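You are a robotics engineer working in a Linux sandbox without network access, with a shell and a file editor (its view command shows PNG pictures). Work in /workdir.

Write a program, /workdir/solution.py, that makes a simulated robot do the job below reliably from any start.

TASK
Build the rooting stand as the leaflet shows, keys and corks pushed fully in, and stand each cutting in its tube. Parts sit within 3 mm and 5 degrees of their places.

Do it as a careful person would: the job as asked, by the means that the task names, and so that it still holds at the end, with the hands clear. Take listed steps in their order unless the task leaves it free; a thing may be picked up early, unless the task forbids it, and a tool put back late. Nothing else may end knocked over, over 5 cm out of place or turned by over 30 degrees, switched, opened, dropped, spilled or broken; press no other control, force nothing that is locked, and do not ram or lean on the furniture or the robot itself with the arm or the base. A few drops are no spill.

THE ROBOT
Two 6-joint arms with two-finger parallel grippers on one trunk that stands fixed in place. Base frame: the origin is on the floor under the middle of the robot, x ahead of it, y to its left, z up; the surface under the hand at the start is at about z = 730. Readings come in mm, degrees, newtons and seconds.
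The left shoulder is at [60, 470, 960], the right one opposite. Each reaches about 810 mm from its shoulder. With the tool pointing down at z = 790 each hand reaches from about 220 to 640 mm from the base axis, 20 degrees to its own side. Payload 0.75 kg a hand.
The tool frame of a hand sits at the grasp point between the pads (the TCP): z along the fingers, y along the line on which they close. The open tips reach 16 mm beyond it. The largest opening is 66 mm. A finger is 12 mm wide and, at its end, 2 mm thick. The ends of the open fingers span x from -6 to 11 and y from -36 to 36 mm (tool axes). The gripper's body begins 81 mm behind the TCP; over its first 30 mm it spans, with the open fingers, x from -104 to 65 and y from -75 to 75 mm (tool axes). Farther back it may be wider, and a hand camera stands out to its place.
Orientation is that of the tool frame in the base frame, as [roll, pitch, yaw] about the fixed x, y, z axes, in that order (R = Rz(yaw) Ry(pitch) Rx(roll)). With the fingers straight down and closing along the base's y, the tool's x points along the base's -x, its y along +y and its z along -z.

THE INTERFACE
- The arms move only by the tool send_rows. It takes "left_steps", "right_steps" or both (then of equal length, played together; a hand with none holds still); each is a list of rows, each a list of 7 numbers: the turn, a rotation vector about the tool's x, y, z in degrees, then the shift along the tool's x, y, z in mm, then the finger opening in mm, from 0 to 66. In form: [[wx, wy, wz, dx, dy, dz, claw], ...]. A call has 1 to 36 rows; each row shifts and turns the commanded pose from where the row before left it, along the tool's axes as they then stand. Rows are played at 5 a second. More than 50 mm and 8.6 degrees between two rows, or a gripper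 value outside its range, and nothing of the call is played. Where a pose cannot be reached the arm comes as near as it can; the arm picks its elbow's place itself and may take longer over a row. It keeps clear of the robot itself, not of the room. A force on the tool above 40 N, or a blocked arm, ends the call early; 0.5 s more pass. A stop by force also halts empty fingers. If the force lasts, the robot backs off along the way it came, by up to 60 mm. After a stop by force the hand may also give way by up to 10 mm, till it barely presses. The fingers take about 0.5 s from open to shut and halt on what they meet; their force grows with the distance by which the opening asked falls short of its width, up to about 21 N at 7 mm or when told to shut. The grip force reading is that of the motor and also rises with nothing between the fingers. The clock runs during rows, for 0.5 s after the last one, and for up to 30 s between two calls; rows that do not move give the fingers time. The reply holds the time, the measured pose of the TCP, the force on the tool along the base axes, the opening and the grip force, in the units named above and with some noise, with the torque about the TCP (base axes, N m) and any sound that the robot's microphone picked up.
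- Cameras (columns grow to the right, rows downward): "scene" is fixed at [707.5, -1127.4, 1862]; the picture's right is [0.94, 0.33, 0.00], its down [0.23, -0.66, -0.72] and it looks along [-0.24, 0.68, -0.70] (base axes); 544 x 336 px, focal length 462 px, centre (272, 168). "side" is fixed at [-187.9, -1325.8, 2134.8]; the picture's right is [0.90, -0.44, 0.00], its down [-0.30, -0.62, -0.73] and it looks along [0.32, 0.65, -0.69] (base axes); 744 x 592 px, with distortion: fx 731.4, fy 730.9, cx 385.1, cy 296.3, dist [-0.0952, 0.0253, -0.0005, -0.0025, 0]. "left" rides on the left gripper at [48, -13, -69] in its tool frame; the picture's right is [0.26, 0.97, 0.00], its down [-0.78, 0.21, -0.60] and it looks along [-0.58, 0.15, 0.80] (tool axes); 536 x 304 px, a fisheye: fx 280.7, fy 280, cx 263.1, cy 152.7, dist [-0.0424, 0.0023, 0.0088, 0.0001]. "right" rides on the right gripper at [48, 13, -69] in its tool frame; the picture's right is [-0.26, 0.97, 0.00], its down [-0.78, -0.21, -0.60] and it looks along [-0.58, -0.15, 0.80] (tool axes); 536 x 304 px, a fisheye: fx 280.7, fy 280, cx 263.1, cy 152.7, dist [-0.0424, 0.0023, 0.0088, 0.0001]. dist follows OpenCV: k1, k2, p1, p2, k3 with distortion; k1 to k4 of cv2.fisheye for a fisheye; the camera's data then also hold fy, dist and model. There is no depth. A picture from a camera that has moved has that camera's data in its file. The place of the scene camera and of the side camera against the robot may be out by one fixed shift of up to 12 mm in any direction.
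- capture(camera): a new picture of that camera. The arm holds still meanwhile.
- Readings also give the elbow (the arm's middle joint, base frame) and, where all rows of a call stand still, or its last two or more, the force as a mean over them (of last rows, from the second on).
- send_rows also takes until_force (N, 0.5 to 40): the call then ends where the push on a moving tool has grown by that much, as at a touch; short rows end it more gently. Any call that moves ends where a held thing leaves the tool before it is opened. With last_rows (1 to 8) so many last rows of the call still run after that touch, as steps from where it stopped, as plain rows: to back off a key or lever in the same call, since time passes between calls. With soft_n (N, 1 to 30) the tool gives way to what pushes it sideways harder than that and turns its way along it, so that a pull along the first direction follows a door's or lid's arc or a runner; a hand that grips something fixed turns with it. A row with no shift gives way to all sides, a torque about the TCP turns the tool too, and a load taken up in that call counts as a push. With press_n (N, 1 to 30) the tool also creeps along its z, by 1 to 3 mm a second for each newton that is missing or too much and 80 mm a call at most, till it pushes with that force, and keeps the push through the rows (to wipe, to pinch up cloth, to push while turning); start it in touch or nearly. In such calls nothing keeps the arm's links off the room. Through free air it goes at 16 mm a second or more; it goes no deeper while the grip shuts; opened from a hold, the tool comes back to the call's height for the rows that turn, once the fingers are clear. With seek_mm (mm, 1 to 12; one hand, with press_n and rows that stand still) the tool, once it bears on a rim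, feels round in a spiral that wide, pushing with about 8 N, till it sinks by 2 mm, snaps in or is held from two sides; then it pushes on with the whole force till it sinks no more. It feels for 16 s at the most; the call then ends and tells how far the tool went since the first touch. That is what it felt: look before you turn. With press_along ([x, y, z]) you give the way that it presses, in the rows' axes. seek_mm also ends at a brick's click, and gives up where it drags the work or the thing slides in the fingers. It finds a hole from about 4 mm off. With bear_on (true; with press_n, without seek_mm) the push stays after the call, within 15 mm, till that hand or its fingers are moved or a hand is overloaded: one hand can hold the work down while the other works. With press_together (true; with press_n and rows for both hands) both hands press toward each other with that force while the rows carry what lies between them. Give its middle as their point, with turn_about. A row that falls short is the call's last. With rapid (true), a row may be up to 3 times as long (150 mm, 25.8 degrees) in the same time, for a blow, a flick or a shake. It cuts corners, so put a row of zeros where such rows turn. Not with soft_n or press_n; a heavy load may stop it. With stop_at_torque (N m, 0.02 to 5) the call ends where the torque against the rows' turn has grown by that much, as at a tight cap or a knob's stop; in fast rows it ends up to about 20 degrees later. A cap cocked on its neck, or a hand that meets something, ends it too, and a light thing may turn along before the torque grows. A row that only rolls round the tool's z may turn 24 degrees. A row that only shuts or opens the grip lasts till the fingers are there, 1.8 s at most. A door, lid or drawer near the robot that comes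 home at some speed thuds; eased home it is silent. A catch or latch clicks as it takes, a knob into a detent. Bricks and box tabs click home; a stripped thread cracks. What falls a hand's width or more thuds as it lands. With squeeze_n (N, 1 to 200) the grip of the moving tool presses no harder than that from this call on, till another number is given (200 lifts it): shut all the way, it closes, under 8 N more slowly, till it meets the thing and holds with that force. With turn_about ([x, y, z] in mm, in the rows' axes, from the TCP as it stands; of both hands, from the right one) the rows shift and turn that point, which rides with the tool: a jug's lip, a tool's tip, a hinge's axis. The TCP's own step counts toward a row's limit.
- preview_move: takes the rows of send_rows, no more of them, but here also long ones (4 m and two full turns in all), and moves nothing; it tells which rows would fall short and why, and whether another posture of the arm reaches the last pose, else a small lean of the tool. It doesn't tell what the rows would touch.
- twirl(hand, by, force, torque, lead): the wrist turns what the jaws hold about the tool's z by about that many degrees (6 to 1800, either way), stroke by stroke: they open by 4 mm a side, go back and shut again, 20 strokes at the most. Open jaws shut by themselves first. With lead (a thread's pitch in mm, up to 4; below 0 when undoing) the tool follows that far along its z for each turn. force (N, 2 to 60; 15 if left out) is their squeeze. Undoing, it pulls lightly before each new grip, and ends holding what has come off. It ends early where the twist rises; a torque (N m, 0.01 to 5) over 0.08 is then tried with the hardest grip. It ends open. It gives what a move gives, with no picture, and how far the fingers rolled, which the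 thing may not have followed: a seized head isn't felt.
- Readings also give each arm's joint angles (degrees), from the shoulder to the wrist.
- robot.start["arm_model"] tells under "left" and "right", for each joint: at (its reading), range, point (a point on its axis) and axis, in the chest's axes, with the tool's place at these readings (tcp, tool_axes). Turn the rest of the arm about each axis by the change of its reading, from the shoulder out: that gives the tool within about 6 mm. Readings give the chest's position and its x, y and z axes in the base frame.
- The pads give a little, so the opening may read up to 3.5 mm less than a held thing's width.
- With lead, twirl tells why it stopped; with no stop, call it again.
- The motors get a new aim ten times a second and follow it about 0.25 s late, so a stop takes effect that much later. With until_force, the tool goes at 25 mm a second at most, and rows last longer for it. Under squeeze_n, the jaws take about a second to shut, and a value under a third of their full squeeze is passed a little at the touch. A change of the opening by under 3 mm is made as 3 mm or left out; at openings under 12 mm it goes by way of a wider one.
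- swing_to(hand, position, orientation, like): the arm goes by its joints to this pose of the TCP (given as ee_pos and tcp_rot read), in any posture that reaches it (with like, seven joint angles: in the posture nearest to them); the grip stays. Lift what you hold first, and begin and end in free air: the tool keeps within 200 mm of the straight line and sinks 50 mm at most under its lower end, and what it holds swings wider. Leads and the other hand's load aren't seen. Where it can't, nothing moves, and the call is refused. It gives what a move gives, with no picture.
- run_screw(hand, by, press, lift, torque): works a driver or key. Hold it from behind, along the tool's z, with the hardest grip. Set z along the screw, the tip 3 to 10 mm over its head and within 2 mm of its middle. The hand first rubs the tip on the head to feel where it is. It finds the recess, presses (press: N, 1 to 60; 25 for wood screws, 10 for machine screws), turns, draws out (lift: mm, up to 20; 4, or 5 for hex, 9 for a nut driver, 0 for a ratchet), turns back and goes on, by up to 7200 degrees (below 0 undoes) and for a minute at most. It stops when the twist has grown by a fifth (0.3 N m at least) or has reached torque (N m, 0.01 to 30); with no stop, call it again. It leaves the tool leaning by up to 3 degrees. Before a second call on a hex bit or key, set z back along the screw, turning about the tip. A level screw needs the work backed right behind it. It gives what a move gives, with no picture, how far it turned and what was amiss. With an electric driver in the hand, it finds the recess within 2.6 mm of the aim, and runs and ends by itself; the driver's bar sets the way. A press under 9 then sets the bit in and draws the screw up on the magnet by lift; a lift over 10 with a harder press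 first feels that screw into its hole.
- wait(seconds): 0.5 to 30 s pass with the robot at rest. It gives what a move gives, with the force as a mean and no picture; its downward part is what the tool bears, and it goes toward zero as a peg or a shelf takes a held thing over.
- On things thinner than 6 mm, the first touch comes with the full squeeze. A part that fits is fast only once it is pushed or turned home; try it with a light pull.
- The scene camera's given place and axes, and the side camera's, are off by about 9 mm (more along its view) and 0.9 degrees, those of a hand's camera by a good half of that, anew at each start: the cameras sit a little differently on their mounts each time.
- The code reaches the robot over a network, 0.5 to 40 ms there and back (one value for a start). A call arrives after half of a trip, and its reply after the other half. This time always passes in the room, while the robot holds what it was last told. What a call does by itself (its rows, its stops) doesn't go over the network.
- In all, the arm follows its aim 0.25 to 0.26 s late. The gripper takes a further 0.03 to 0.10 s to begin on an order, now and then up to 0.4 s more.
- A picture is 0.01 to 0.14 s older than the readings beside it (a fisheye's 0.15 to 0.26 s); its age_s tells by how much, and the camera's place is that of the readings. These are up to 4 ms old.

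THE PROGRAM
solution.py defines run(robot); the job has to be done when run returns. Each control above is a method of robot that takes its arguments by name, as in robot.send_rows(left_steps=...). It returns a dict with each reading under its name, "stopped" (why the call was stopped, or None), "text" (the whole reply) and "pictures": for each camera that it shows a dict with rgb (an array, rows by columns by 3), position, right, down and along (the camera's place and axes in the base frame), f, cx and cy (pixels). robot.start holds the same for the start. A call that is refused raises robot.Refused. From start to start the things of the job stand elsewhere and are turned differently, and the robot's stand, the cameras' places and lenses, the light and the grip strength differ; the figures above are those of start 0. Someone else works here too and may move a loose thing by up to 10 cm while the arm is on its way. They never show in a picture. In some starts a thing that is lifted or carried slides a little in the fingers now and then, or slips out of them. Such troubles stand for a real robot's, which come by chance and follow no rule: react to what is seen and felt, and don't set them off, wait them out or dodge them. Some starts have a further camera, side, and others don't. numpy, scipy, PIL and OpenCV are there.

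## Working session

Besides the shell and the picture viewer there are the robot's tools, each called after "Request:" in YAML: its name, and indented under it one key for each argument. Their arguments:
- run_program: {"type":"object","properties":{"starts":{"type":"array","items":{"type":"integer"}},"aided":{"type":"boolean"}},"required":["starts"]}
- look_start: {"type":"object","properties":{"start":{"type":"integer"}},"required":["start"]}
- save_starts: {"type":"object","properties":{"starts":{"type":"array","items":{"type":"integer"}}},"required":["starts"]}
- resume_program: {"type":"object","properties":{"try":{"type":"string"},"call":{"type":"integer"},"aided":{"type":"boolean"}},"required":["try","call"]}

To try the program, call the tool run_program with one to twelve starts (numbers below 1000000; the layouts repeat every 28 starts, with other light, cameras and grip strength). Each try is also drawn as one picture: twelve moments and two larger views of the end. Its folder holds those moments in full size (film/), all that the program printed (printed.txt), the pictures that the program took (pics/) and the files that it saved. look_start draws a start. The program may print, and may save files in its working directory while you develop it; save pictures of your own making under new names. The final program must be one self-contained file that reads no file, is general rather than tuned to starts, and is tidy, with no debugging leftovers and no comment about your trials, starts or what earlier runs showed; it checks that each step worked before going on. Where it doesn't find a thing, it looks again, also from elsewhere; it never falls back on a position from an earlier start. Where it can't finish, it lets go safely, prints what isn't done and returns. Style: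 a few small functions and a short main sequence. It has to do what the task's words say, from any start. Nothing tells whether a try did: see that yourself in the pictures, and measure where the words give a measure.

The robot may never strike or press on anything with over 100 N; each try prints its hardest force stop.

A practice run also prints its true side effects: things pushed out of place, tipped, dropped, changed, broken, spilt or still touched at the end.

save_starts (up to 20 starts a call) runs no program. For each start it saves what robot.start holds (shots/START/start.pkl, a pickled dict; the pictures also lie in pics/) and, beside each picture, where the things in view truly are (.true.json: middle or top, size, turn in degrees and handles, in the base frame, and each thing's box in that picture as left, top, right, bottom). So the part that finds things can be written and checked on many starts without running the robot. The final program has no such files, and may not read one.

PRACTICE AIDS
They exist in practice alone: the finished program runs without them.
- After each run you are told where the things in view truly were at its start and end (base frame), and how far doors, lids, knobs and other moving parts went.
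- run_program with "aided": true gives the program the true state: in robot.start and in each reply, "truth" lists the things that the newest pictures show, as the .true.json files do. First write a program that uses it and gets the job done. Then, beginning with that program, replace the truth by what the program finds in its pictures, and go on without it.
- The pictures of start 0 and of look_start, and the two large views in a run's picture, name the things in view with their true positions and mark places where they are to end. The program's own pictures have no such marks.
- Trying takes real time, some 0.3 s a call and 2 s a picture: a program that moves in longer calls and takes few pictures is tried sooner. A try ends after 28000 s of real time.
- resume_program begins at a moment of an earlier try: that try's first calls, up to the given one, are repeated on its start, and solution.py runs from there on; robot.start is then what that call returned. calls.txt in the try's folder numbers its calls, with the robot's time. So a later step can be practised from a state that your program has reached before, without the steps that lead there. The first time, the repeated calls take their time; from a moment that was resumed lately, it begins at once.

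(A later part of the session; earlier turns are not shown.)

```bash
cd /workdir; cat src/a_geom.py src/b_parts.py src/c_view.py
```

```text
"""Builds the rooting stand: finds the parts with the hand cameras and fits them one by one.

Lengths are in mm and angles in radians; a pose is a 4x4 matrix in the robot's base frame.
"""
import itertools
from collections import namedtuple
from contextlib import suppress

import cv2
import numpy as np
from numpy.linalg import inv, norm
from scipy.spatial import ConvexHull
from scipy.spatial.transform import Rotation

DEG = np.pi / 180
TABLE = 730.0


# ---------------------------------------------------------------- poses

def pose(turn=(0, 0, 0), place=(0, 0, 0)):
    """Pose from a rotation (vector or matrix) and a place."""
    M = np.eye(4)
    M[:3, :3] = turn if np.ndim(turn) == 2 else cv2.Rodrigues(np.array(turn, float))[0]
    M[:3, 3] = place
    return M


def shift(x=0, y=0, z=0):
    return pose(place=(x, y, z))


def turn(x=0, y=0, z=0):
    return pose((x, y, z))


def spin(axis, angles):
    """Turns about one of the three axes, by one angle or an array of them."""
    M = np.tile(np.eye(4), (*np.shape(angles), 1, 1))
    i, j = (axis + 1) % 3, (axis + 2) % 3
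    M[..., i, i] = M[..., j, j] = np.cos(angles)
    M[..., j, i], M[..., i, j] = np.sin(angles), -np.sin(angles)
    return M


def circle(count):
    return spin(2, np.arange(count) * 2 * np.pi / count)


def apply(M, points):
    """The points as placed by a pose, or by each of an array of poses."""
    points = np.asarray(points)
    return points @ M[..., :3, :3].swapaxes(-1, -2) + (M[..., None, :3, 3] if M.ndim > 2 else M[:3, 3])


def rotvec(M):
    return Rotation.from_matrix(M[:3, :3]).as_rotvec()


def unit(v):
    return v / (norm(v, axis=-1, keepdims=True) + 1e-9)


def adjoint(M):
    """Takes a small (shift, turn) in the frame M to one about the base origin."""
    R = M[:3, :3]
    A = np.zeros((6, 6))
    A[:3, :3] = A[3:, 3:] = R
    A[:3, 3:] = np.cross(M[:3, 3], R.T).T
    return A


class Slack:
    """An uncertain small shift and turn in a chain of poses, with its spread in mm and degrees."""

    def __init__(self, mm=0, degrees=0):
        self.x = np.zeros(6)
        self.keep(mm, degrees)

    def keep(self, mm, degrees):
        """Takes the present value as the expected one, with a new spread."""
        self.expected = self.x
        self.spread = np.r_[np.ones(3) * mm, np.ones(3) * degrees * DEG]

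    @property
    def pose(self):
        return pose(self.x[3:], self.x[:3])


def follow(chain):
    """The pose at the end of a chain of poses and slacks, and the frame of each slack."""
    M, frames = np.eye(4), {}
    for link in chain:
        if isinstance(link, Slack):
            M = frames[link] = M @ link.pose
        else:
            M = M @ link
    return M, frames


# ---------------------------------------------------------------- shapes

def box(x0, x1, y0, y1, z0, z1):
    return np.array(list(itertools.product((x0, x1), (y0, y1), (z0, z1))), float)


def squared(*levels):
    """Corners of a piece given by (z, half length, half width) at some heights."""
    return np.concatenate([box(-a, a, -b, b, z, z)[::2] for z, a, b in levels])


def turned(*levels):
    """Corners of a round piece given by (z, radius) at some heights."""
    a = np.arange(32) * np.pi / 16
    return np.concatenate([np.c_[r * np.cos(a), r * np.sin(a), z + 0 * a] for z, r in levels])


def hull_edges(hull, step):
    """Rows of (point, direction, the normals of both faces) along the edges of a convex piece."""
    rows = []
    for i, k in np.ndindex(hull.neighbors.shape):
        j = hull.neighbors[i, k]
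        n1, n2 = hull.equations[i, :3], hull.equations[j, :3]
        if i < j and n1 @ n2 < .9995:
            a, b = hull.points[np.delete(hull.simplices[i], k)]
            n = max(1, round(norm(b - a) / step))
            along = a + (np.arange(n)[:, None] + .5) / n * (b - a)
            rows.append(np.c_[along, np.tile(np.r_[unit(np.cross(n1, n2)), n1, n2], (n, 1))])
    return np.concatenate(rows)


class Solid:
    """Convex pieces less convex holes, with points along the edges that a camera may see."""

    def __init__(self, pieces, holes=(), step=2.5):
        hulls = [ConvexHull(p) for p in (*pieces, *holes)]
        planes = [np.unique(h.equations.round(5), axis=0) for h in hulls]
        self.pieces, self.holes = planes[:len(pieces)], planes[len(pieces):]
        self.corners = np.concatenate(pieces)
        self.low, self.high = self.corners.min(0), self.corners.max(0)
        edges = [hull_edges(h, step) for h in hulls]
        self.piece_middle = np.concatenate([h.points.mean(0) + 0 * e[:, :3] for h, e in zip(hulls, edges)])
        self.frames = [e[::4, :3] for e in edges[:len(pieces)]]
        outer = np.concatenate([np.full(len(e), i < len(pieces)) for i, e in enumerate(edges)])
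        P, D, N1, N2 = np.split(np.concatenate(edges), 4, 1)
        around = np.arange(16) * np.pi / 8 + .1
        filled = sum(self.distance(P + .3 * (np.cos(a) * N1 + np.sin(a) * np.cross(D, N1))) < 0 for a in around)
        smooth = (N1 * N2).sum(1) > .93
        keep = np.where(smooth, outer & (abs(self.distance(P)) < .05), filled % 8 > 0)
        self.P, self.D, self.N1, self.N2, self.smooth = (a[keep] for a in (P, D, N1, N2, smooth))
        self.piece_middle = self.piece_middle[keep]
        self.jutting = (outer & (filled < 8) | smooth)[keep]

    def distance(self, points):
        """Signed distance of points from the surface (never too large)."""
        flat = points.reshape(-1, 3).T
        d = np.min([(p[:, :3] @ flat + p[:, 3:]).max(0) for p in self.pieces], 0)
        for p in self.holes:
            d = np.maximum(d, -(p[:, :3] @ flat + p[:, 3:]).max(0))
        return d.reshape(points.shape[:-1])

    def hides(self, points, eye):
        """Which points lie behind this solid, seen from the eye."""
        u = unit(eye - points) + 1e-9
        a, b = (self.low - points) / u, (self.high - points) / u
        near = np.maximum(np.minimum(a, b).max(1), .4)
        far = np.minimum(np.maximum(a, b).min(1), norm(eye - points, axis=1))
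        hit = far > near + .3
        if hit.any():
            t = near[hit, None] + (far - near)[hit, None] * np.linspace(.1, .99, 14) ** 1.6
            hit[hit] = self.distance(points[hit, None] + u[hit, None] * t[..., None]).min(1) < -.03
        return hit

    def facing(self, eyes):
        """How far each eye lies in front of the two faces at each edge point."""
        return [eyes @ N.T - (self.P * N).sum(1) for N in (self.N1, self.N2)]

    def edges(self, eye, rim_only):
        """Points and directions of the edges and rounded outlines that face the eye."""
        a, b = self.facing(eye)
        keep = np.where(self.smooth | rim_only, a * b < 0, ~self.jutting | (a > 0) | (b > 0))
        return self.P[keep], self.D[keep] * np.sign(b[keep, None])


# ---------------------------------------------------------------- parts

SOCKETS = (-52, 0, 52)
MORTISES = (-95, 95)
FINGER = [np.r_[box(-.5, 9.6, -.6, .2, 13, 13), box(-16, 18, 3.4, 20.5, -31.4, -31.4)],
          np.r_[box(-16, 18, 3.4, 20.5, -31.4, -31.4), box(-27, 29, 3.4, 27, -61, -51)]]


def finger_pieces(opening):
    """Corners of both fingertips, then of both fingers' roots, in the tool's frame."""
    return [(piece + [0, opening / 2, 0]) * [1, side, 1] for piece in FINGER for side in (1, -1)]


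def plate(width, height, slot, depth):
    sockets = [turned((max(height - 12, 0), 13.4), (height, 13.4)) + [x, 0, 0] for x in SOCKETS]
    slots = [box(x - 6.45, x + 6.45, -slot / 2, slot / 2, height - depth, height) for x in MORTISES]
    return Solid([box(-115, 115, -width / 2, width / 2, 0, height)], sockets + slots)


class Kind:
    """What like parts share. A part's origin is the middle of its foot, as it stands when fitted."""

    def __init__(self, name, colour, solid, symmetry=1, lies=(), bulk=None, mark=None, fixture=False):
        self.name, self.colour, self.solid, self.bulk = name, colour, solid, bulk or solid
        self.glass, self.symmetries = colour == "glass", circle(symmetry)
        corners = solid.corners if mark is None else mark
        self.middle, self.extent = (corners.min(0) + corners.max(0)) / 2, np.ptp(corners, axis=0)
        self.size = norm(self.extent)
        self.hull = bulk or Solid([corners], step=self.size / 30)
        self.rests = np.array([turn(*np.radians(r)) for r in ((0, 0, 0), *lies)])
        self.headings = spin(2, np.array([-.2, 0, .2])) if fixture else circle(24)
        self.perch = (0, 0) if fixture else (12, 12) if bulk else (0, 14)

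    def tilts(self, poses):
        """About which axes such a part may be turned: what stands on its foot stands level."""
        free = (poses[..., 2, 2] < .999) | (self is KEY)
        return np.stack([free, free, free | True], -1)


BASE = Kind("base", "wood", plate(76, 20, 26.7, 15), 2)
WIDE_RAIL = Kind("wide rail", "wood", plate(54, 10, 38.7, 10), 2)
NARROW_RAIL = Kind("narrow rail", "dark wood", plate(44, 10, 26.7, 10), 2)
UPRIGHT = Kind("upright", "wood", Solid(
    [squared((0, 4.5, 11.5), (2, 6, 13), (98.8, 6, 13), (100.8, 4.4, 11.4)), box(-6, 6, -26, 26, 14.4, 36.4),
     box(-6, 6, -19, 19, 30, 69)], [box(-6, 6, -5.55, 5.55, 80, 91.1)]), 2)
KEY = Kind("key", "brown", Solid(
    [box(-22.3, -5.8, -6.8, 6.8, 0, 21.8), np.r_[box(-7, 20.8, -5, 5, 0, 9.9), box(22.3, 22.3, -3.5, 3.5, 1.3, 8.5)]]),
    1, [(90, 0, 0), (-90, 0, 0)])
TUBE = Kind("tube", "glass", Solid([turned((0, 9), (5, 12.8), (100, 12.8))], [turned((-2000, 9), (100, 11.3))]),
            24, [(0, 55, 0), (0, 85, 0)])
CORK = Kind("cork", "wood", Solid(
    [turned((0, 8.5), (12.2, 11.3)), turned((12, 14.4), (21, 14.4))], [turned((17, 3.7), (21, 5.8))]),
    24, [(0, 62, 0)])
STEM = turned((0, 2.8), (142, 2.8))
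LEAVES = squared((126, 4, 1), (142, 24, 2), (172, 4, 2))
CUTTINGS = [Kind(f"{c} cutting", c, Solid([STEM]), 2, bulk=Solid([STEM, LEAVES]), mark=LEAVES) for c in ("green", "purple", "red")]
MAT = box(-164, 164, -106, 106, 0, 8)
LEFT_MAT = Kind("mat with the holder", "mat", Solid(
    [box(-164, 164, -107.5, 107.5, 0, 8), box(6, 138, -95, -63, 7, 13)]
    + [box(x - 19.5, x + 19.5, -91.7, -66.3, 12, 27) for x in (28, 116)]), mark=MAT, fixture=True)
RIGHT_MAT = Kind("mat with the racks", "mat", Solid(
    [box(-164.5, 164.5, -104.5, 104.5, 0, 8), box(-119.4, 80.6, 47.4, 91.4, 7, 34), box(-139, 139, -84.5, -48.3, 7, 44.5)],
    [turned((12, 13.4), (34, 13.4)) + [x - 19.4, 69.4, 0] for x in (-68, 0, 68)]), mark=MAT, fixture=True)
TRAY = Kind("tray", "brown", Solid([box(-150, 150, -110, 110, 0, 38)]), fixture=True)
SHEET = pose((0, 30 * DEG, 0), (0, 0, 2))
LEAFLET = Kind("leaflet", "brown", Solid([np.r_[apply(SHEET, box(0, 1, -210, 210, 0, 297)), box(0, 150, -210, 210, 0, 0)]]),
               mark=apply(SHEET, box(0, 1, -190, -11, 17, 77)), fixture=True)
GAP = Kind("gap before the table", "", Solid([box(-140, 0, y, y + 100, -2, -1) for y in range(-500, 600, 100)], step=10))
CLUTTER = Kind("other things", "", Solid([box(x, x + 110, 140, 300, 0, 60) for x in range(-190, 250, 110)], step=10))

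# Where a part may be pinched: the point, the axis along which the fingers close, and the width there.
PINCHES = {
    BASE: [((x, 25.7, 17), 1, 24.6) for x in SOCKETS] + [((26, 0, 17), 0, 25.2)],
    UPRIGHT: [((0, 0, 58), 1, 38), ((0, 0, 58), 0, 12)],
    WIDE_RAIL: [((0, 0, 7), 1, 54)],
    NARROW_RAIL: [((0, 0, 7), 1, 44)],
    KEY: [((-14, 0, 14), 1, 13.6), ((-14, 0, 17), 0, 16.5)],
    TUBE: [((0, 0, z), 1, 25.6) for z in (89, 55, 15)],
    CORK: [((0, 0, 16.5), 1, 28.8)],
    **{kind: [((0, 0, 117), 0, 5.6), ((0, 0, 117), 1, 5.6)] for kind in CUTTINGS}}

# How a part may be put down on the way: its turns about x and y on the table, and holes in the racks.
SET_DOWN = {KEY: [(0, 0), (25, 0), (-25, 0), (90, 0), (-90, 0)], TUBE: [(0, 90)], CORK: [(0, 0), (0, 62)]}
RACK_HOLES = {TUBE: [(x - 19.4, 69.4, 12) for x in (-68, 0, 68)],
              **{kind: [(x, -66.4, 12) for x in (-98, 0, 98)] for kind in CUTTINGS}}


class Part:
    """A thing that lies loose, or that is carried by an arm or by another part."""

    def __init__(self, kind, M, holder=None):
        self.kind, self.match, self.likeness = kind, 0, 0
        self.put(M, holder)

    def put(self, M, holder=None, mm=(4, 4, 2), degrees=(1, 1, 4), pivot=None):
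        """Sets the pose, and how far it may be out along and about the pivot's axes."""
        pivot = shift(*apply(M, self.kind.middle)) if pivot is None else pivot
        self.holder, self.slack = holder, Slack(mm, degrees)
        self.links = [inv(holder.pose) @ pivot if holder else pivot, self.slack, inv(pivot) @ M]

    def chain_in(self, view):
        if self.holder is view.arm:
            return view.hand_chain + self.links
        return self.chain

    def pose_in(self, view):
        return follow(self.chain_in(view))[0]

    @property
    def chain(self):
        return (self.holder.chain if self.holder else []) + self.links

    @property
    def pose(self):
        return follow(self.chain)[0]

    @property
    def middle(self):
        return apply(self.pose, self.kind.middle)

    @property
    def seen(self):
        """Whether the pictures of the last fit bear this pose out."""
        return self.match > (.645 if self.kind.glass else .57) and self.likeness > .15

    def covers(self, point):
        return self.kind.hull.distance(apply(inv(self.pose), point)) < 6


# ---------------------------------------------------------------- pictures

# Middle and spread of log(red / green), log(blue / green) and log(green), counted from the table's.
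COLOURS = {"table": ((0, 0, -.1), (.07, .1, .8)), "grey": ((.12, .21, -.5), (.07, .09, .4)),
           "wood": ((.39, -.23, -.2), (.15, .19, .7)), "dark wood": ((.41, .03, -.65), (.2, .2, .65)),
           "ground": ((.08, .1, -.35), (.2, .25, .7)),
           "brown": ((.55, -.15, -.6), (.35, .6, 1.2)), "green": ((-.3, -.65, -.4), (.25, .4, .9)),
           "purple": ((.62, .7, -1.1), (.3, .35, 1)), "red": ((1.2, .15, -1.3), (.5, .3, 1)),
           "black": ((.15, .15, -1.9), (.3, .3, 1.2))}


class View:
    """A hand camera's picture, with the chain of poses that leads to the hand."""

    def __init__(self, picture, arm):
        self.arm, self.opening, self.blockers = arm, arm.width, arm.partner.body
        self.hand_slack = Slack(.4, .1)
        self.hand_chain = [*arm.chain, self.hand_slack]
        self.chain = [*self.hand_chain, *arm.mount]
        self.focal = np.array([picture["f"], picture["fy"]])
        self.centre = np.array([picture["cx"], picture["cy"]])
        self.lens = np.r_[picture["dist"][::-1], 1]
        self.rgb = cv2.GaussianBlur(picture["rgb"].astype(np.float32), (0, 0), .6)
        self.shades = {}
        self.update()
        self.mask_fingers()

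    def update(self):
        self.pose = follow(self.chain)[0]
        self.hand = follow(self.hand_chain)[0]
        self.eye = self.pose[:3, 3]

    def mask_fingers(self):
        """Marks the pixels that neither a finger nor the picture's border spoils."""
        self.free = np.zeros(self.rgb.shape[:2], np.uint8)
        self.free[4:-4, 4:-4] = 1
        for piece in finger_pieces(self.opening):
            pixels = self.project(apply(self.hand, piece))
            cv2.fillConvexPoly(self.free, cv2.convexHull(pixels.round().astype(np.int32)), 0)
        self.free = cv2.erode(self.free, np.ones((7, 7), np.uint8))

    def tones(self):
        red, green, blue = cv2.split(np.log(self.rgb + 6))
        return np.dstack([red - green, blue - green, green])

    def shade(self, colour):
        """How much each pixel is of this colour (0 to 255). Glass is what slightly tints the table or a mat."""
        if colour not in self.shades:
            tones = self.tones() - self.arm.table_tone
            if colour == "glass":
                cyan = cv2.GaussianBlur(.57 * tones[..., 1] - tones[..., 0], (0, 0), .7)
                plain = np.float32(abs(cyan) < .04)
                cyan -= cv2.blur(cyan * plain, (61, 61)) / (cv2.blur(plain, (61, 61)) + .05)
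                share = np.clip(np.maximum(cyan, -.6 * cyan) / .04 - .25, 0, 1)
            elif colour == "mat":
                share = .5 + self.shade("grey") / 510 - self.shade("table") / 510
            else:
                middle, spread = COLOURS[colour]
                share = 1 / (1 + (((tones - middle) / spread) ** 2).sum(2) ** 3)
            self.shades[colour] = (255 * share).astype(np.uint8)
        return self.shades[colour]

    def grain(self, blur):
        """How clearly the picture changes along one direction at each pixel, as cosine and sine of twice its angle."""
        if blur not in self.shades:
            dy, dx = np.gradient(np.log(self.rgb + 25), axis=(0, 1))
            sums = np.dstack([(dx * dx - dy * dy).sum(2), 2 * (dx * dy).sum(2), (dx * dx + dy * dy).sum(2)])
            sums = cv2.GaussianBlur(sums * self.free[..., None] / np.sqrt(sums[..., 2:] + 1e-3), (0, 0), blur)
            self.shades[blur] = sums[..., :2] / (sums[..., 2:] + .03 / blur)
        return self.shades[blur]

    def unexplained(self, parts, ground_only):
        """Marks the free pixels that none of these parts covers."""
        mask = self.free * (self.shade("ground") > 128 if ground_only else np.uint8(1))
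        for part in parts:
            for frame in part.kind.solid.frames[part.kind.colour == "mat":]:
                pixels = self.project(apply(part.pose_in(self), frame))
                cv2.fillConvexPoly(mask, cv2.convexHull(pixels.round().astype(np.int32)), 0)
        return cv2.erode(mask, np.ones((5, 5), np.uint8))

    def project(self, points):
        C = (points - self.eye) @ self.pose[:3, :3]
        r = np.hypot(C[..., 0], C[..., 1]) + 1e-9
        a = np.minimum(np.arctan2(r, C[..., 2]), 1.5)
        return C[..., :2] * (a * np.polyval(self.lens, a * a) / r)[..., None] * self.focal + self.centre

    def ray(self, pixels):
        u = (pixels - self.centre) / self.focal
        a = bent = norm(u, axis=-1, keepdims=True)
        for _ in range(5):
            a = bent / np.polyval(self.lens, a * a)
        return np.concatenate([unit(u) * np.sin(a), np.cos(a)], -1) @ self.pose[:3, :3].T

    def normals(self, points, directions):
        """Pixels of edge points, and the picture directions across the edges."""
        pixels = self.project(points)
        return pixels, unit(self.project(points + .2 * directions) - pixels)[..., ::-1] * [1, -1]

    def edge_offsets(self, pixels, across, reach, colour, faint=False):
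        """How far across each expected edge the picture has one (or this colour ends), and how sure that is."""
        s = np.linspace(-1, 1, 25) * max(3.5, 2.5 * reach)
        line = pixels[:, None] + across[:, None] * s[:, None]
        image = self.shade(colour) if colour else self.rgb
        values = sum(sample(image, line + t * across[:, None, ::-1] * [1, -1]) / 3 for t in (-1.3, 0, 1.3))
        fall = values[:, :-2] - values[:, 2:]
        slope = np.maximum(fall, 0) if colour else norm(fall, axis=2) / (s[2] - s[0])
        a, b, c = slope[:, :-2], slope[:, 1:-1], slope[:, 2:]
        at = s[2:-2] + (s[1] - s[0]) * np.clip((a - c) / np.minimum(2 * (a - 2 * b + c), -1e-9), -1, 1)
        contrast = (b / (800 if colour else values[:, 2:-2].mean(2) + 25)) ** 2
        weight = ((b > a) & (b >= c)) * contrast / (contrast + (.001 if faint else .007)) * np.exp(-.5 * (at / reach) ** 2)
        total = weight.sum(1) + 1e-9
        return (weight * at).sum(1) / total, total / (total + .15)


def sample(image, pixels):
    """The image's values at any array of pixels; zero outside."""
    flat = np.zeros((-(-pixels[..., 0].size // 1024), 1024, 2), np.float32)
    flat.reshape(-1, 2)[:pixels[..., 0].size] = pixels.reshape(-1, 2)
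    values = cv2.remap(image, flat, None, cv2.INTER_LINEAR).reshape(-1, *image.shape[2:])
    return values[:pixels[..., 0].size].reshape(*pixels.shape[:-1], *image.shape[2:])


def seen_edges(view, part, others, rim_only=False):
    """The part's edge points and directions that nothing hides in this view."""
    M = part.pose_in(view)
    P, D = (part.kind.hull if rim_only else part.kind.solid).edges(apply(inv(M), view.eye), rim_only)
    keep = sample(view.free, view.project(apply(M, P))) > 0 if part.kind.name != "finger" else P[:, 2] > -29
    for other in (*others, *view.blockers):
        if keep.any() and not other.kind.glass and not (rim_only and other is part):
            back = inv(other.pose_in(view))
            keep[keep] = ~other.kind.solid.hides(apply(back @ M, P[keep]), apply(back, view.eye))
    return P[keep], D[keep]


def adjust(views, parts, slacks, others=(), reaches=(3, 2, 2, 1.5, 1.5, 1, 1, 1), roughly=False):
    """Sets the slacks so that the parts' edges meet those in the pictures; gives how well they do (0 to 1)."""
    columns = {s: slice(6 * i, 6 * i + 6) for i, s in enumerate(slacks)}
    spread = np.concatenate([s.spread for s in slacks]) + 1e-6
    for step, reach in enumerate(reaches):
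        if step % 3 == 0:
            edges = {(v, p): seen_edges(v, p, {*parts, *others}, roughly) for v in views for p in parts}
        H, g = np.diag(spread ** -2), np.concatenate([s.expected - s.x for s in slacks]) / spread ** 2
        found = [np.zeros(3)]
        for (view, part), (P, D) in edges.items():
            if len(P) < 6:
                continue
            M, part_frames = follow(part.chain_in(view))
            P = apply(M, P)
            pixels, across = view.normals(P, D @ M[:3, :3].T)
            offset, weight = view.edge_offsets(pixels, across, reach, roughly and part.kind.colour, part.kind.glass)
            found.append(weight * np.exp(-.5 * offset ** 2))
            pull = np.stack([((view.project(P + e) - pixels) * across).sum(1) for e in np.eye(3) * .01], 1) / .01
            A = np.zeros((6, len(g)))
            for sign, frames in ((1, part_frames), (-1, follow(view.chain)[1])):
                for slack in frames.keys() & columns.keys():
                    A[:, columns[slack]] += sign * adjoint(frames[slack])
            J = np.c_[pull, np.cross(P, pull)]
            weighted = J.T * weight / (1 + reach) ** 2
            H += A.T @ (weighted @ J) @ A
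            g += A.T @ (weighted @ offset)
        change = np.linalg.solve(H * spread * spread[:, None], g * spread) * spread
        for slack in slacks:
            slack.x = slack.x + change[columns[slack]]
        for view in views:
            view.update()
    return np.concatenate(found).mean()
```

```bash
cd /workdir; cat src/d_arm.py src/e_find.py
```

```text
# ---------------------------------------------------------------- arms

SHOULDERS = {"left": (60.3, 469.7, 959.8), "right": (60.3, -469.7, 959.8)}
LINKS = ((0, 0, 0), (0, 0, 0), (59.5, 0, 300), (0, 0, 299.7), (0, 0, 0), (0, 0, 199.6))
AXES = (2, 1, 1, 2, 1, 2)
JOINT_LOW = np.radians([-120, -60, 17, -130, 12, -170])
JOINT_HIGH = np.radians([120, 69, 165, 130, 124, 170])
JOINT_PLAY = np.radians([.16, .9, .48, .15, .22, .17])

HAND_BULK = Kind("hand", "", Solid([np.r_[box(-1, 10, -16, 16, 13, 13), box(-27, 29, -42, 42, -78, -60)],
                                    box(-104, 70, -75, 75, -135, -78), box(-50, 50, -50, 50, -250, -135)], step=50))
FOREARM = Kind("forearm", "", Solid([box(-45, 45, -45, 45, -40, 330)], step=50))


def tool_pose(side, joints, count=6):
    """The tool's pose, or that of the link after so many joints."""
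    M = shift(*SHOULDERS[side])
    for i, (link, axis) in enumerate(zip(LINKS[:count], AXES)):
        M = M @ shift(*link) @ spin(axis, joints[..., i])
    return M


def joints_for(side, M):
    """Joint angles for tool poses; a pose out of reach gives a straight elbow."""
    x, y, z = np.moveaxis(M[..., :3, 3] - LINKS[5][2] * M[..., :3, 2] - SHOULDERS[side], -1, 0)
    upper, fore, crook = norm(LINKS[2]), LINKS[3][2], np.arctan2(LINKS[2][0], LINKS[2][2])
    bend = np.arccos(np.clip((x * x + y * y + z * z - upper ** 2 - fore ** 2) / (2 * upper * fore), -1, 1))
    waist = np.arctan2(y, x)
    lean = np.arctan2(np.hypot(x, y), z) - np.arctan2(fore * np.sin(bend), upper + fore * np.cos(bend))
    W = spin(1, -lean - bend) @ spin(2, -waist) @ M
    return np.stack([waist, lean - crook, bend + crook, np.arctan2(W[..., 1, 2], W[..., 0, 2]),
                     np.arccos(np.clip(W[..., 2, 2], -1, 1)), np.arctan2(W[..., 2, 1], -W[..., 2, 0])], -1)


def sag(joints):
    """How far the arm's weight draws each joint from its aim."""
    upper, fore, hand = np.sin([joints[..., 1] + .2, joints[..., 1:3].sum(-1), joints[..., [1, 2, 4]].sum(-1)])
    return np.stack([0 * hand, .85 * upper + .55 * fore + .15 * hand, .25 * fore + .07 * hand, 0 * hand, .4 * hand, 0 * hand], -1) * DEG


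def camera_pose(picture):
    axes = np.c_[picture["right"], picture["down"], picture["along"]]
    return pose(Rotation.from_matrix(axes).as_matrix(), picture["position"])


class Arm:
    """One arm. Its poses are true ones: the joints' readings plus offsets that the pictures give."""

    def __init__(self, robot, side):
        self.robot, self.side = robot, side
        self.offsets = [Slack(0, np.eye(3)[axis] * d) for axis, d in zip(AXES, (.5, .5, .5, 2, 2, 3))]
        self.mount = [inv(self.read_pose(robot.start)) @ camera_pose(robot.start["pictures"][side]), Slack(5, .4)]
        self.take(robot.start)
        self.aim, self.lag, self.opening = self.reading - sag(self.reading), np.zeros(6), 66

    def read_pose(self, reply):
        rotation = Rotation.from_euler("xyz", reply[f"{self.side}_tcp_rot"], degrees=True)
        return pose(rotation.as_matrix(), reply[f"{self.side}_ee_pos"])

    def take(self, reply):
        self.reading = joints_for(self.side, self.read_pose(reply))
        self.force = np.array(reply[f"{self.side}_contact_force"])
        self.width = reply[f"{self.side}_gripper_width"]

    @property
    def joints(self):
        return self.reading + [s.x.sum() for s in self.offsets]

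    @property
    def pose(self):
        return tool_pose(self.side, self.joints)

    @property
    def chain(self):
        links = [(shift(*link) @ spin(axis, q), s) for link, axis, q, s in zip(LINKS, AXES, self.reading, self.offsets)]
        return [shift(*SHOULDERS[self.side]), *itertools.chain(*links)]

    @property
    def body(self):
        return [Part(HAND_BULK, self.pose), Part(FOREARM, tool_pose(self.side, self.joints, 3))]

    def look(self):
        picture = self.robot.capture(camera=self.side)["pictures"][self.side]
        self.reading = joints_for(self.side, camera_pose(picture) @ inv(self.mount[0]))
        return View(picture, self)

    def send(self, aims, **options):
        """Plays a row for each of these aims of the joints; tells whether all were played."""
        aims = sweep(self.side, [self.aim, *aims], 46, 8)
        for start in range(0, len(aims), 36):
            poses = tool_pose(self.side, np.array([self.aim, *aims[start:start + 36]]))
            rows = [np.r_[rotvec(D) / DEG, D[:3, 3], self.opening].tolist() for D in inv(poses[:-1]) @ poses[1:]]
            reply = self.robot.send_rows(**{f"{self.side}_steps": rows}, **options)
            self.take(reply)
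            self.aim = aims[start:start + 36][-1]
            if reply["stopped"] or "out of reach" in reply["text"] or "press_n" in options:
                self.aim = self.reading - sag(self.reading) - self.lag
                return False
        return True

    def follow(self, path, touching=False, **options):
        """Goes through joint angles, leading each joint by the play of its friction."""
        path = np.array([self.joints, *path])
        earlier = path[np.maximum(np.arange(1, len(path)) - 2, 0)]
        lead = JOINT_PLAY * np.clip((path[1:] - earlier) / (.12 * DEG), -1, 1)
        aims = path[1:] + self.reading - self.joints - sag(path[1:]) - self.lag + lead
        done = self.send([*aims, aims[-1]], **options)
        if done and not touching:
            behind = self.reading - sag(self.reading) - self.aim
            self.lag += .4 * (behind + lead[-1] - self.lag) * abs(lead[-1]) / JOINT_PLAY
            self.lag = np.clip(self.lag, behind - 2 * JOINT_PLAY, behind + 2 * JOINT_PLAY)
        return done

    def line(self, target, step=10, **options):
        """Goes straight to a pose of the tool."""
        start, D = self.pose, inv(self.pose) @ target
        count = int(max(norm(D[:3, 3]) / step, norm(rotvec(D)) / (4 * DEG))) + 1
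        poses = [start @ pose(rotvec(D) * t, D[:3, 3] * t) for t in np.arange(1, count + 1) / count]
        return self.follow(joints_for(self.side, np.array(poses)), **options)

    def settle(self, target, tolerance, tries=5):
        """Goes to a pose, again and again till the fingertips and what lies around them are this near."""
        for _ in range(tries):
            self.line(target)
            if norm(apply(self.pose - target, box(-40, 40, 0, 0, 0, 50)), axis=1).max() < tolerance:
                break

    def grip(self, opening, **options):
        if opening != self.opening:
            self.opening = float(opening)
            self.send([self.aim] * 4, **options)

    def open_and_leave(self, opening):
        self.grip(opening)
        self.line(self.pose @ shift(z=-35))


def sweep(side, corners, mm=34, degrees=6.8):
    """Joint angles in small steps along straight lines in joint space."""
    path = []
    for a, b in zip(corners, corners[1:]):
        M = tool_pose(side, np.linspace(a, b, 11))
        D = inv(M[:-1]) @ M[1:]
        pace = max(norm(D[:, :3, 3], axis=1).max() / mm, Rotation.from_matrix(D[:, :3, :3]).magnitude().max() / DEG / degrees)
        path += list(np.linspace(a, b, int(max(10 * pace, abs(b - a).max() / DEG / degrees)) + 2)[1:])


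# ---------------------------------------------------------------- finding things

RANDOM = np.random.default_rng(0)


def likeness(kind, poses, masks):
    """For each pose, how much more of the kind's colour lies inside its outline than around it."""
    hull, sums = kind.hull, np.zeros((3, 2, len(poses)))
    fraction = np.arange(len(hull.P)) * .618 % 1
    for view, mask in masks.items():
        a, b = hull.facing(apply(inv(poses), [view.eye])[:, 0])
        rim = np.flatnonzero(a * b < 0)
        which, edge = np.divmod(rim, len(hull.P))
        outward = unit(abs(b.flat[rim])[:, None] * hull.N1[edge] + abs(a.flat[rim])[:, None] * hull.N2[edge])
        P, t = hull.P[edge], fraction[edge, None]
        points = np.array([P + (hull.piece_middle[edge] - P) * (.05 + .7 * t * t), P + outward * (1 + 9 * t * t)])
        pixels = view.project(np.einsum("nij,knj->kni", poses[which, :3, :3], points) + poses[which, :3, 3])
        seen = sample(mask, pixels) * min(1, 250 / norm(poses[:, :3, 3].mean(0) - view.eye))
        for i, values in enumerate((seen * sample(view.shade(kind.colour), pixels) / 255, seen, 0 * seen + 1)):
            sums[i] += [np.bincount(which, v, len(poses)) for v in values]
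    inside, around = sums[0] / (sums[1] + .08 * sums[2] + 1)
    return inside - around


def resting(kind, turns, middles):
    """Poses with these turns and middles, lifted or lowered to lie on the table or a little above it."""
    poses = turns.copy()
    poses[:, :3, 3] = middles - apply(turns, [kind.middle])[:, 0]
    foot = apply(poses, kind.solid.corners)[..., 2].min(1)
    poses[:, 2, 3] += np.clip(foot, *np.add(TABLE, kind.perch)) - foot
    return poses


def blobs(kind, views, masks, area, count):
    """The places where all views show a patch of the kind's colour."""
    x, y = np.meshgrid(np.arange(*area[:2], 4.), np.arange(*area[2:], 4.))
    width = np.median(kind.extent) / 4
    heights = resting(kind, kind.rests, np.zeros(3))[:, 2] @ [*kind.middle, 1]
    found = []
    for z in np.unique((heights // 6) * 6 + 3 + np.ptp(kind.perch) // 2):
        pixels = [v.project(np.dstack([x, y, z + 0 * x])) for v in views]
        seen = np.array([sample(m, p) for m, p in zip(masks.values(), pixels)], float)
        share = sum(sample(v.shade(kind.colour), p) * s for v, p, s in zip(views, pixels, seen))
        share /= seen.sum(0) + .08 * len(views)
        patch = cv2.GaussianBlur(share, (0, 0), width / 4) - cv2.GaussianBlur(share, (0, 0), width)
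        peaks = patch >= cv2.dilate(patch, np.ones((7, 7)))
        found += zip(patch[peaks], x[peaks], y[peaks], itertools.repeat(z))
    places = []
    for _, *place in sorted(found, reverse=True):
        if len(places) < count and all(norm(np.subtract(place, p)) > 25 for p in places):
            places.append(np.array(place))
    return places


def scatter(kind, poses, step, count):
    """The poses, each with random neighbours that are off by about this share of the kind's size."""
    poses = poses.repeat(count, 0)
    steps = RANDOM.normal(size=(len(poses), 6)) * step * (np.arange(len(poses)) % count > 0)[:, None]
    turns = np.tile(np.eye(4), (len(poses), 1, 1))
    turns[:, :3, :3] = Rotation.from_rotvec(steps[:, 3:] * kind.tilts(poses) * 1.5).as_matrix() @ poses[:, :3, :3]
    middles = kind.middle + steps[:, None, :3] * (kind.extent + kind.size / 5)
    return resting(kind, turns, apply(poses, middles)[:, 0])


def climb(kind, turns, place, masks, steps):
    """The likeliest pose near these turns and this place, by ever smaller random steps, with its likeness."""
    poses = scatter(kind, resting(kind, turns, place), 1.5 * steps[0], 1 + int(1200 * steps[0]) // len(turns))
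    for step in steps:
        best = np.argsort(-likeness(kind, poses, masks))[:2 + int(step * 50)]
        poses = scatter(kind, poses[best], step, 12)
    scores = likeness(kind, poses, masks)
    return scores.max(), poses[scores.argmax()]


def best_views(views, place, count=8):
    """The nearest views that show this place."""
    around = place + box(-20, 20, -20, 20, -5, 15)
    return sorted(views, key=lambda v: norm(v.eye - place) / (sample(v.free, v.project(around)).mean() + .01))[:count]


def search(kind, views, known, area, count=1, sure=True):
    """Parts of this kind in the area that no known part accounts for, the likeliest first."""
    masks = {v: v.unexplained([] if kind in CUTTINGS else known, kind.glass) for v in views}
    guesses = []
    for place in blobs(kind, views, masks, area, 3 * count + 3):
        near = {v: masks[v] for v in best_views(views, place)}
        turns = (kind.headings[:, None] @ kind.rests).reshape(-1, 4, 4)
        guesses.append((*climb(kind, turns, place, near, (.1, .08, .06, .04)), near))
    found = []
    for score, M, near in sorted(guesses, key=lambda g: -g[0]):
        middle = apply(M, kind.middle)
        if len(found) < count and score > .1 and not any(p.covers(middle) for p in found):
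            tries = [polish(kind, headings @ rest, middle, near, known)
                     for rest in kind.rests for headings in np.array_split(kind.headings, 2)]
            part = max(tries, key=lambda p: p.match + p.likeness)
            if (part.seen or not sure) and not any(p.covers(part.middle) for p in found):
                found.append(part)
    return found


def polish(kind, turns, middle, masks, known):
    """The part that fits best near this place, first by its colour and then by its edges."""
    return refit(kind, climb(kind, turns, middle, masks, np.geomspace(.08, .015, 7))[1], masks, known)


def refit(kind, M, masks, known):
    """The part whose edges fit best near this pose."""
    part = Part(kind, M)
    part.put(M, mm=4, degrees=kind.tilts(M) * 8 + (2 if kind in CUTTINGS else .05))
    part.match = adjust(list(masks), [part], [part.slack], known, np.geomspace(3, 1, 9))
    part.likeness = likeness(kind, part.pose[None], masks)[0]
    return part


def alignment(view, points, directions, poses, blur):
    """For each pose, how well these edges run along those of the picture."""
    pixels, across = view.normals(apply(poses, points), directions @ poses[:, :3, :3].swapaxes(1, 2))
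    x, y = np.moveaxis(across, -1, 0)
    seen = sample(view.free, pixels)
    along = (sample(view.grain(blur), pixels) * np.dstack([x * x - y * y, 2 * x * y])).sum(2)
    return (along * seen).sum(1) / (seen.sum(1) + .3 * len(points))


def slips(group, views, frame, spread, others):
    """Some moves in the plane of the frame's x and y after which these parts' edges lie well in the pictures."""
    outlines = {}
    for view in views:
        edges = [(inv(frame) @ part.pose, *seen_edges(view, part, others)) for part in group]
        P = np.concatenate([apply(M, P) for M, P, _ in edges])
        D = np.concatenate([D @ M[:3, :3].T for M, _, D in edges])
        if len(P) > 10:
            outlines[view] = P[::1 + len(P) // 150], D[::1 + len(P) // 150]
    for share in (.3, .6, 1, 1) if outlines else ():
        best = np.zeros((1, 3))
        for step, blur, count in ((share, 5, 700), (.25, 3, 30), (.12, 3, 30), (.06, 1.5, 30)):
            best = (best[:8, None] + RANDOM.normal(size=(count, 3)) * step).reshape(-1, 3)
            moves = spin(2, best[:, 2] * spread[2] * DEG)
            moves[:, :2, 3] = best[:, :2] * spread[:2]
            scores = np.mean([alignment(v, *outline, frame @ moves, blur) for v, outline in outlines.items()], 0)
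            order = np.argsort(.008 * (best ** 2).sum(1) - scores)
            best = best[order]
        yield frame @ moves[order[0]] @ inv(frame), .01 + .008 * (best[0] ** 2).sum()


def track(group, views, others, frame, spread, mm, degrees, enough):
    """Fits the group's first part anew, with what it carries. Unless it matches well enough, it may have slipped."""
    part, before, fits = group[0], group[0].pose, []
    slacks = [*(p.slack for p in group[1:]), *(v.hand_slack for v in views[:-1])]

    def restore(M, values):
        part.put(M, part.holder)
        for slack, x in zip(slacks, values):
            slack.x = x
        for view in views:
            view.update()

    values = [s.x for s in slacks]
    for move, doubt in itertools.chain([(np.eye(4), 0)], slips(group, views, frame, spread, others)):
        part.put(move @ before, part.holder, mm, degrees, move @ frame)
        match = adjust(views, group, [part.slack, *slacks], others, np.geomspace(4, 1, 9))
        fits.append((match - doubt, part.pose, [s.x for s in slacks]))
        restore(before, values)
        if match > enough:
            break
    part.match, *best = max(fits, key=lambda fit: fit[0])
    restore(*best)


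def learn_colours(arm, views):
    """Finds the table's tone in the arm's camera: the commonest of the greenest pixels."""
    tones = np.concatenate([v.tones()[v.free > 0][::20] for v in views])
    greenness = -tones[:, :2].sum(1)
    arm.table_tone = np.median(tones[abs(greenness - np.percentile(greenness, 90)) < .06], 0)


def fit_fingers(arm, views):
    """Finds where the camera sits on the hand from the fingers in its pictures."""
    fingers = [Part(Kind("finger", "black", Solid([tip])), arm.pose, arm) for tip in finger_pieces(views[0].opening)[:2]]
    adjust(views, fingers, arm.mount[1:], reaches=np.geomspace(25, 3, 12), roughly=True)
    adjust(views, fingers, arm.mount[1:], reaches=np.geomspace(3, 1, 6))
    arm.mount[1].keep(.3, .4)
    for view in views:
        view.mask_fingers()


def level(part, height, mm=6, degrees=3):
    """Takes the part as standing level at this height over the table."""
    M = part.pose
    flat = pose((0, 0, np.arctan2(M[1, 0], M[0, 0])), (*M[:2, 3], TABLE + height))
    part.put(flat, mm=(mm, mm, .2), degrees=(.02, .02, degrees))
    return part


def table_edge(views):
    """The x at which the table begins."""
    x, y = np.meshgrid(np.arange(180., 360), np.arange(-400., 450, 10))
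    pixels = [v.project(np.dstack([x, y, TABLE + 0 * x])) for v in views]
    votes = sum(sample(v.free, p) * (sample(np.maximum(v.shade("table"), v.shade("grey")), p) - 128.) for v, p in zip(views, pixels))
    return np.percentile(x[0, np.cumsum(votes, 1).argmin(1)], 30)


def calibrate(arms, views):
    """Finds the joints' offsets and the cameras' places from the large flat things, and gives those things."""
    for arm in arms:
        own = [v for v in views if v.arm is arm]
        learn_colours(arm, own)
        fit_fingers(arm, own)
    slacks = [s for arm in arms for s in (*arm.offsets, arm.mount[1])]
    parts = [level(search(BASE, views, [], (280, 680, -160, 260), sure=False)[0], 0, 15, 6)]
    adjust(views, parts, slacks + [parts[0].slack], reaches=np.geomspace(20, 3, 15), roughly=True)
    adjust(views, parts, slacks + [parts[0].slack], reaches=np.geomspace(4, 1.5, 9))
    y = parts[0].middle[1]
    for kind, height, area in ((WIDE_RAIL, 8, (300, 680, y + 60, 560)), (NARROW_RAIL, 8, (300, 680, y + 60, 560)),
                               (LEFT_MAT, 0, (300, 680, y + 60, 560)), (RIGHT_MAT, 0, (300, 680, -440, y - 60))):
        parts.append(level(search(kind, views, parts, area, sure=False)[0], height))
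    slacks += [p.slack for p in parts]
    adjust(views, parts, slacks, reaches=np.geomspace(10, 3, 6), roughly=True)
    adjust(views, parts, slacks, reaches=np.geomspace(4, 1.5, 9))
    adjust(views, parts, slacks + [v.hand_slack for v in views], reaches=(1.5, 1, 1, 1, 1, 1))
    return parts
```

```bash
cd /workdir; cat src/f_plan.py
```

```text
# ---------------------------------------------------------------- planning

UP = np.array([0, 0, 1.])
PAD = shift(4.5, 0, 8)
BODY = ([(0, y, -97, 18) for y in (-62, -31, 0, 31, 62)] + [(48, y, -85, 21) for y in (-12, 12)]
        + [(-40, 0, -110, 28), (-70, 0, -112, 28), (-94, 0, -118, 28), (0, 0, -135, 42), (0, 0, -200, 42)])
DETOURS = np.radians([(0, -back, bend, 0, 0, 0) for back, bend in ((0, 0), (5, 0), (10, 0), (18, 0), (30, 0), (20, 25), (40, 40))])
PLATFORM = Part(Kind("robot", "", Solid([box(-100, 177, -600, 600, -50, 105)], step=50)), shift(z=TABLE))


def finger_spheres():
    """Rows of (x, y, z, radius) that fill one shut finger."""
    rows = []
    for z in (12, 8, 3, -3, -10, -19, -30, -44, -60, -76):
        x0, x1, y0, y1 = (np.interp(z, (-56, -31, 13), v) for v in ((-27, -16, -.5), (29, 18, 9.6), (3.4, 3.4, -.6), (27, 20.5, .2)))
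        r = (y1 - y0) / 2
        rows += [(x, y0 + r, z, r) for x in np.linspace(x0 + r, x1 - r, 3)]
    return np.array(rows)


HAND = np.r_[finger_spheres(), finger_spheres() * [1, -1, 1, 1], BODY]
HAND_OPENS = np.outer(np.sign(HAND[:, 1]) * (HAND[:, 2] > -80), [0, .5, 0])


def clearance(centres, radii, obstacles):
    """How far each set of spheres keeps from the table and the obstacles, up to 30 mm."""
    gaps = np.minimum(centres[..., 2] - TABLE, 30 + radii).ravel()
    for part in obstacles:
        bulk, local = part.kind.bulk, apply(inv(part.pose), centres.reshape(-1, 3))
        near = np.maximum(bulk.low - local, local - bulk.high).max(1) < gaps
        if near.any():
            gaps[near] = np.minimum(gaps[near], bulk.distance(local[near]))
    return gaps.reshape(centres.shape[:-1]) - radii


def hand_room(poses, openings, obstacles):
    """The hand's clearance in each pose; the thin fingertips may come closer than the rest."""
    centres = apply(poses, HAND[:, :3] + np.multiply.outer(openings, HAND_OPENS))
    return (clearance(centres, HAND[:, 3], obstacles) + np.interp(HAND[:, 2], (-80, -20, 12), (-6, 0, 4))).min(-1)


def part_room(kind, poses, obstacles):
    points = np.concatenate(kind.bulk.frames)
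    return clearance(apply(poses, points[::1 + len(points) // 60]), 0, obstacles).min(-1)


def joint_room(side, poses):
    """How many degrees the joints keep from their limits."""
    joints = joints_for(side, poses)
    return np.minimum(joints - JOINT_LOW, JOINT_HIGH - joints).min(-1) / DEG


def comfort(side, poses, openings, ways, obstacles):
    """How well the hand can work at each pose, also when shifted by each way and when drawn back (0 if it can't)."""
    stations = np.array([poses, poses @ shift(z=-35), *(shift(*way) @ poses for way in ways)])
    joints = joints_for(side, stations)
    ease = joint_room(side, stations).min(0) * (np.ptp(joints, axis=0).max(-1) < 60 * DEG)
    room, fit = np.zeros(len(poses)), (ease > 0) & (poses[:, 2, 2] < .1)
    if fit.any():
        room[fit] = np.min([hand_room(M[fit], openings[fit], obstacles) for M in stations[:2]], 0)
    lean, camera_up = np.arccos(np.clip(-poses[:, 2, 2], -1, 1)), poses[:, 2, 0]
    steadiness = np.interp(joints[0, :, 2] / DEG, (20, 65), (.5, 1))
    return (np.clip(ease / 10, 0, 1) ** .5 * np.clip(room / 10, 0, 1) * np.exp(-lean ** 2 / 2) * steadiness
            * np.interp(camera_up, (-1, -.2), (.3, 1)))


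def grasps(kind):
    """The tool's poses in a part's frame at which it can be pinched, with the widths, the openings before and a rank."""
    leans = (spin(1, np.arange(36) * 10 * DEG)[:, None] @ circle(2)).reshape(-1, 4, 4) @ inv(PAD)
    closing = (turn(z=np.pi / 2), np.eye(4), turn(x=np.pi / 2))
    leans = leans @ shift(z=-2.5 * (kind is KEY))
    rows = [(shift(*point) @ closing[axis] @ leans, *np.outer([width, min(width + gap, 66), 1 if i == 0 else .7], np.ones(72)))
            for i, (point, axis, width) in enumerate(PINCHES[kind]) for gap in (10, 20)]
    return [np.concatenate(column) for column in zip(*rows)]


def best_by_grasp(side, kind, place, ways, obstacles):
    """For each grasp, its comfort at the best of the place's like turns, and that turn of the place."""
    tools, _, openings, ranks = grasps(kind)
    places = place @ kind.symmetries
    values = comfort(side, (places[:, None] @ tools).reshape(-1, 4, 4), np.tile(openings, len(places)), ways,
                     [*obstacles, Part(kind, place)]).reshape(len(places), -1)
    return values.max(0) * ranks ** .5, places[values.argmax(0)]


Move = namedtuple("Move", "comfort arm grasp width opening start end")


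def reachings(arms, kind, place, obstacles, ways=(45 * UP,)):
    return {arm: best_by_grasp(arm.side, kind, place, ways, obstacles) for arm in arms}


def best_move(kind, taking, putting):
    """The arm and the grasp that are most comfortable both for taking a part and for putting it down."""
    moves = []
    for arm in taking:
        (first, starts), (second, ends) = taking[arm], putting[arm]
        i = (first * second).argmax()
        moves.append(Move(first[i] * second[i], arm, *(column[i] for column in grasps(kind)[:3]), starts[i], ends[i]))
    return max(moves, key=lambda move: move.comfort)


def free_spots(kind, parts, edge):
    """Poses in which such a part could be put down on the table, on a mat or in the rack, with room around it."""
    grid = np.array(list(itertools.product(np.arange(edge + 45, 600, 15), np.arange(-180, 330, 15), (TABLE, TABLE + 8))))
    ring = np.r_[[(0, 0, 12)], turned((12, kind.size / 2 + 8))[::2]]
    grid = grid[abs(clearance(grid[:, None] + ring, 0, parts) - 12).max(1) < 1.5]
    roominess = np.minimum(clearance(grid[:, None] + turned((30, 25), (60, 45))[::4], 0, parts).mean(1), 29)
    places, spots = [], []
    for place in grid[np.argsort(abs(grid[:, :2] - (430, 20)).sum(1) / 100 - roominess)]:
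        if len(places) < 4 and all(norm(place - p) > 70 for p in places):
            places.append(place)
    for place, rest in itertools.product(places, SET_DOWN.get(kind, [])):
        for M in turn(z=RANDOM.uniform(0, 1)) @ circle(6) @ turn(*np.radians(rest)):
            spots.append(shift(*place - [*apply(M, kind.middle)[:2], apply(M, kind.solid.corners)[:, 2].min()]) @ M)
    for mat, hole in itertools.product([p for p in parts if p.kind is RIGHT_MAT], RACK_HOLES.get(kind, [])):
        if part_room(kind, mat.pose[None] @ shift(*hole) @ shift(z=38), parts) > 2:
            spots += list(mat.pose @ shift(*hole) @ circle(12)[:1 if kind is TUBE else 6])
    return spots


def stopover(arms, kind, taking, putting, spots, obstacles):
    """The best move to one of these spots, counting in how well the part can go on from there."""
    best = Move(0, *[None] * 6)
    for spot in spots:
        between = reachings(arms, kind, spot, obstacles)
        move = best_move(kind, taking, between)
        move = move._replace(comfort=move.comfort * (.05 + best_move(kind, between, putting).comfort))
        best = max(best, move, key=lambda m: m.comfort)
    return best


def room_with_load(arm, joints, parts):
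    """The clearance of the forearm, of the hand and of what it holds, in each of these postures."""
    poses, obstacles = tool_pose(arm.side, joints), [p for p in parts if p.holder is not arm] + arm.partner.body
    rooms = [part_room(p.kind, poses @ inv(arm.pose) @ p.pose, obstacles) for p in parts if p.holder is arm]
    forearm = clearance(apply(tool_pose(arm.side, joints, 3), np.outer((60, 120, 180, 240), UP)), 45, obstacles).min(-1)
    return np.min([hand_room(poses, np.full(len(poses), arm.width), obstacles), forearm, *rooms], 0)


def route(arm, joints, parts):
    """Joint angles that lead to the given ones, raised or drawn in as far as is needed to keep clear, or None."""
    ends, best = np.array([arm.joints, joints]), (-np.inf, None, None)
    for detours in sorted(itertools.product(DETOURS, repeat=2), key=lambda pair: abs(np.array(pair)).sum()):
        vias = np.clip(ends + detours, np.minimum(ends, JOINT_LOW), np.maximum(ends, JOINT_HIGH))
        corners = [ends[0], *vias[np.any(detours, axis=1)], ends[1]]
        path = np.r_[ends[:1], sweep(arm.side, corners, 12)]
        room, places = room_with_load(arm, path, parts), tool_pose(arm.side, path)[:, :3, 3]
        slopes = [room[i] + .25 * norm(places - places[i], axis=1) - 2 for i in (0, -1)]
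        spare = (room - np.minimum(np.minimum(*slopes), 20)).min()
        if spare > best[0]:
            best = spare, corners, room.min() > min(room[0], 3) - 4
        if spare >= 0:
            break
    return sweep(arm.side, best[1]) if best[2] else None


def viewpoints(arm, place, distance, count, parts, steep=.85):
    """Joint angles from which the arm's camera sees the place from well apart, the nearest first."""
    leans = spin(1, np.radians([180, 165, 150, 135, 120, 105]))
    sight = apply(arm.mount[0], distance * unit(np.array([0, -.3, 1])))
    poses = shift(*place) @ (circle(16)[:, None, None] @ leans[:, None] @ circle(12)).reshape(-1, 4, 4) @ shift(*-sight)
    joints = joints_for(arm.side, poses[joint_room(arm.side, poses) > 4])
    if len(joints):
        joints = joints[room_with_load(arm, joints, parts) > 18]
    eyes = (tool_pose(arm.side, joints) @ arm.mount[0])[:, :3, 3]
    lines = place + (eyes - place)[:, None] * np.linspace(.15, .8, 12)[:, None]
    merit = np.clip(clearance(lines, 0, [p for p in parts if not p.covers(place)] + arm.partner.body).min(1), 0, 8) / 8
    chosen, directions = [arm.joints], unit(eyes - place)
    apart = 1 - 2 * abs(directions[:, 2] - steep)
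    for _ in range(min(count, len(joints))):
        i = (merit + apart - .12 * norm(joints - chosen[-1], axis=1)).argmax()
        apart = np.minimum(apart, 1.3 * norm(np.cross(directions, directions[i]), axis=1))
        chosen.append(joints[i])
    return chosen[1:]
```

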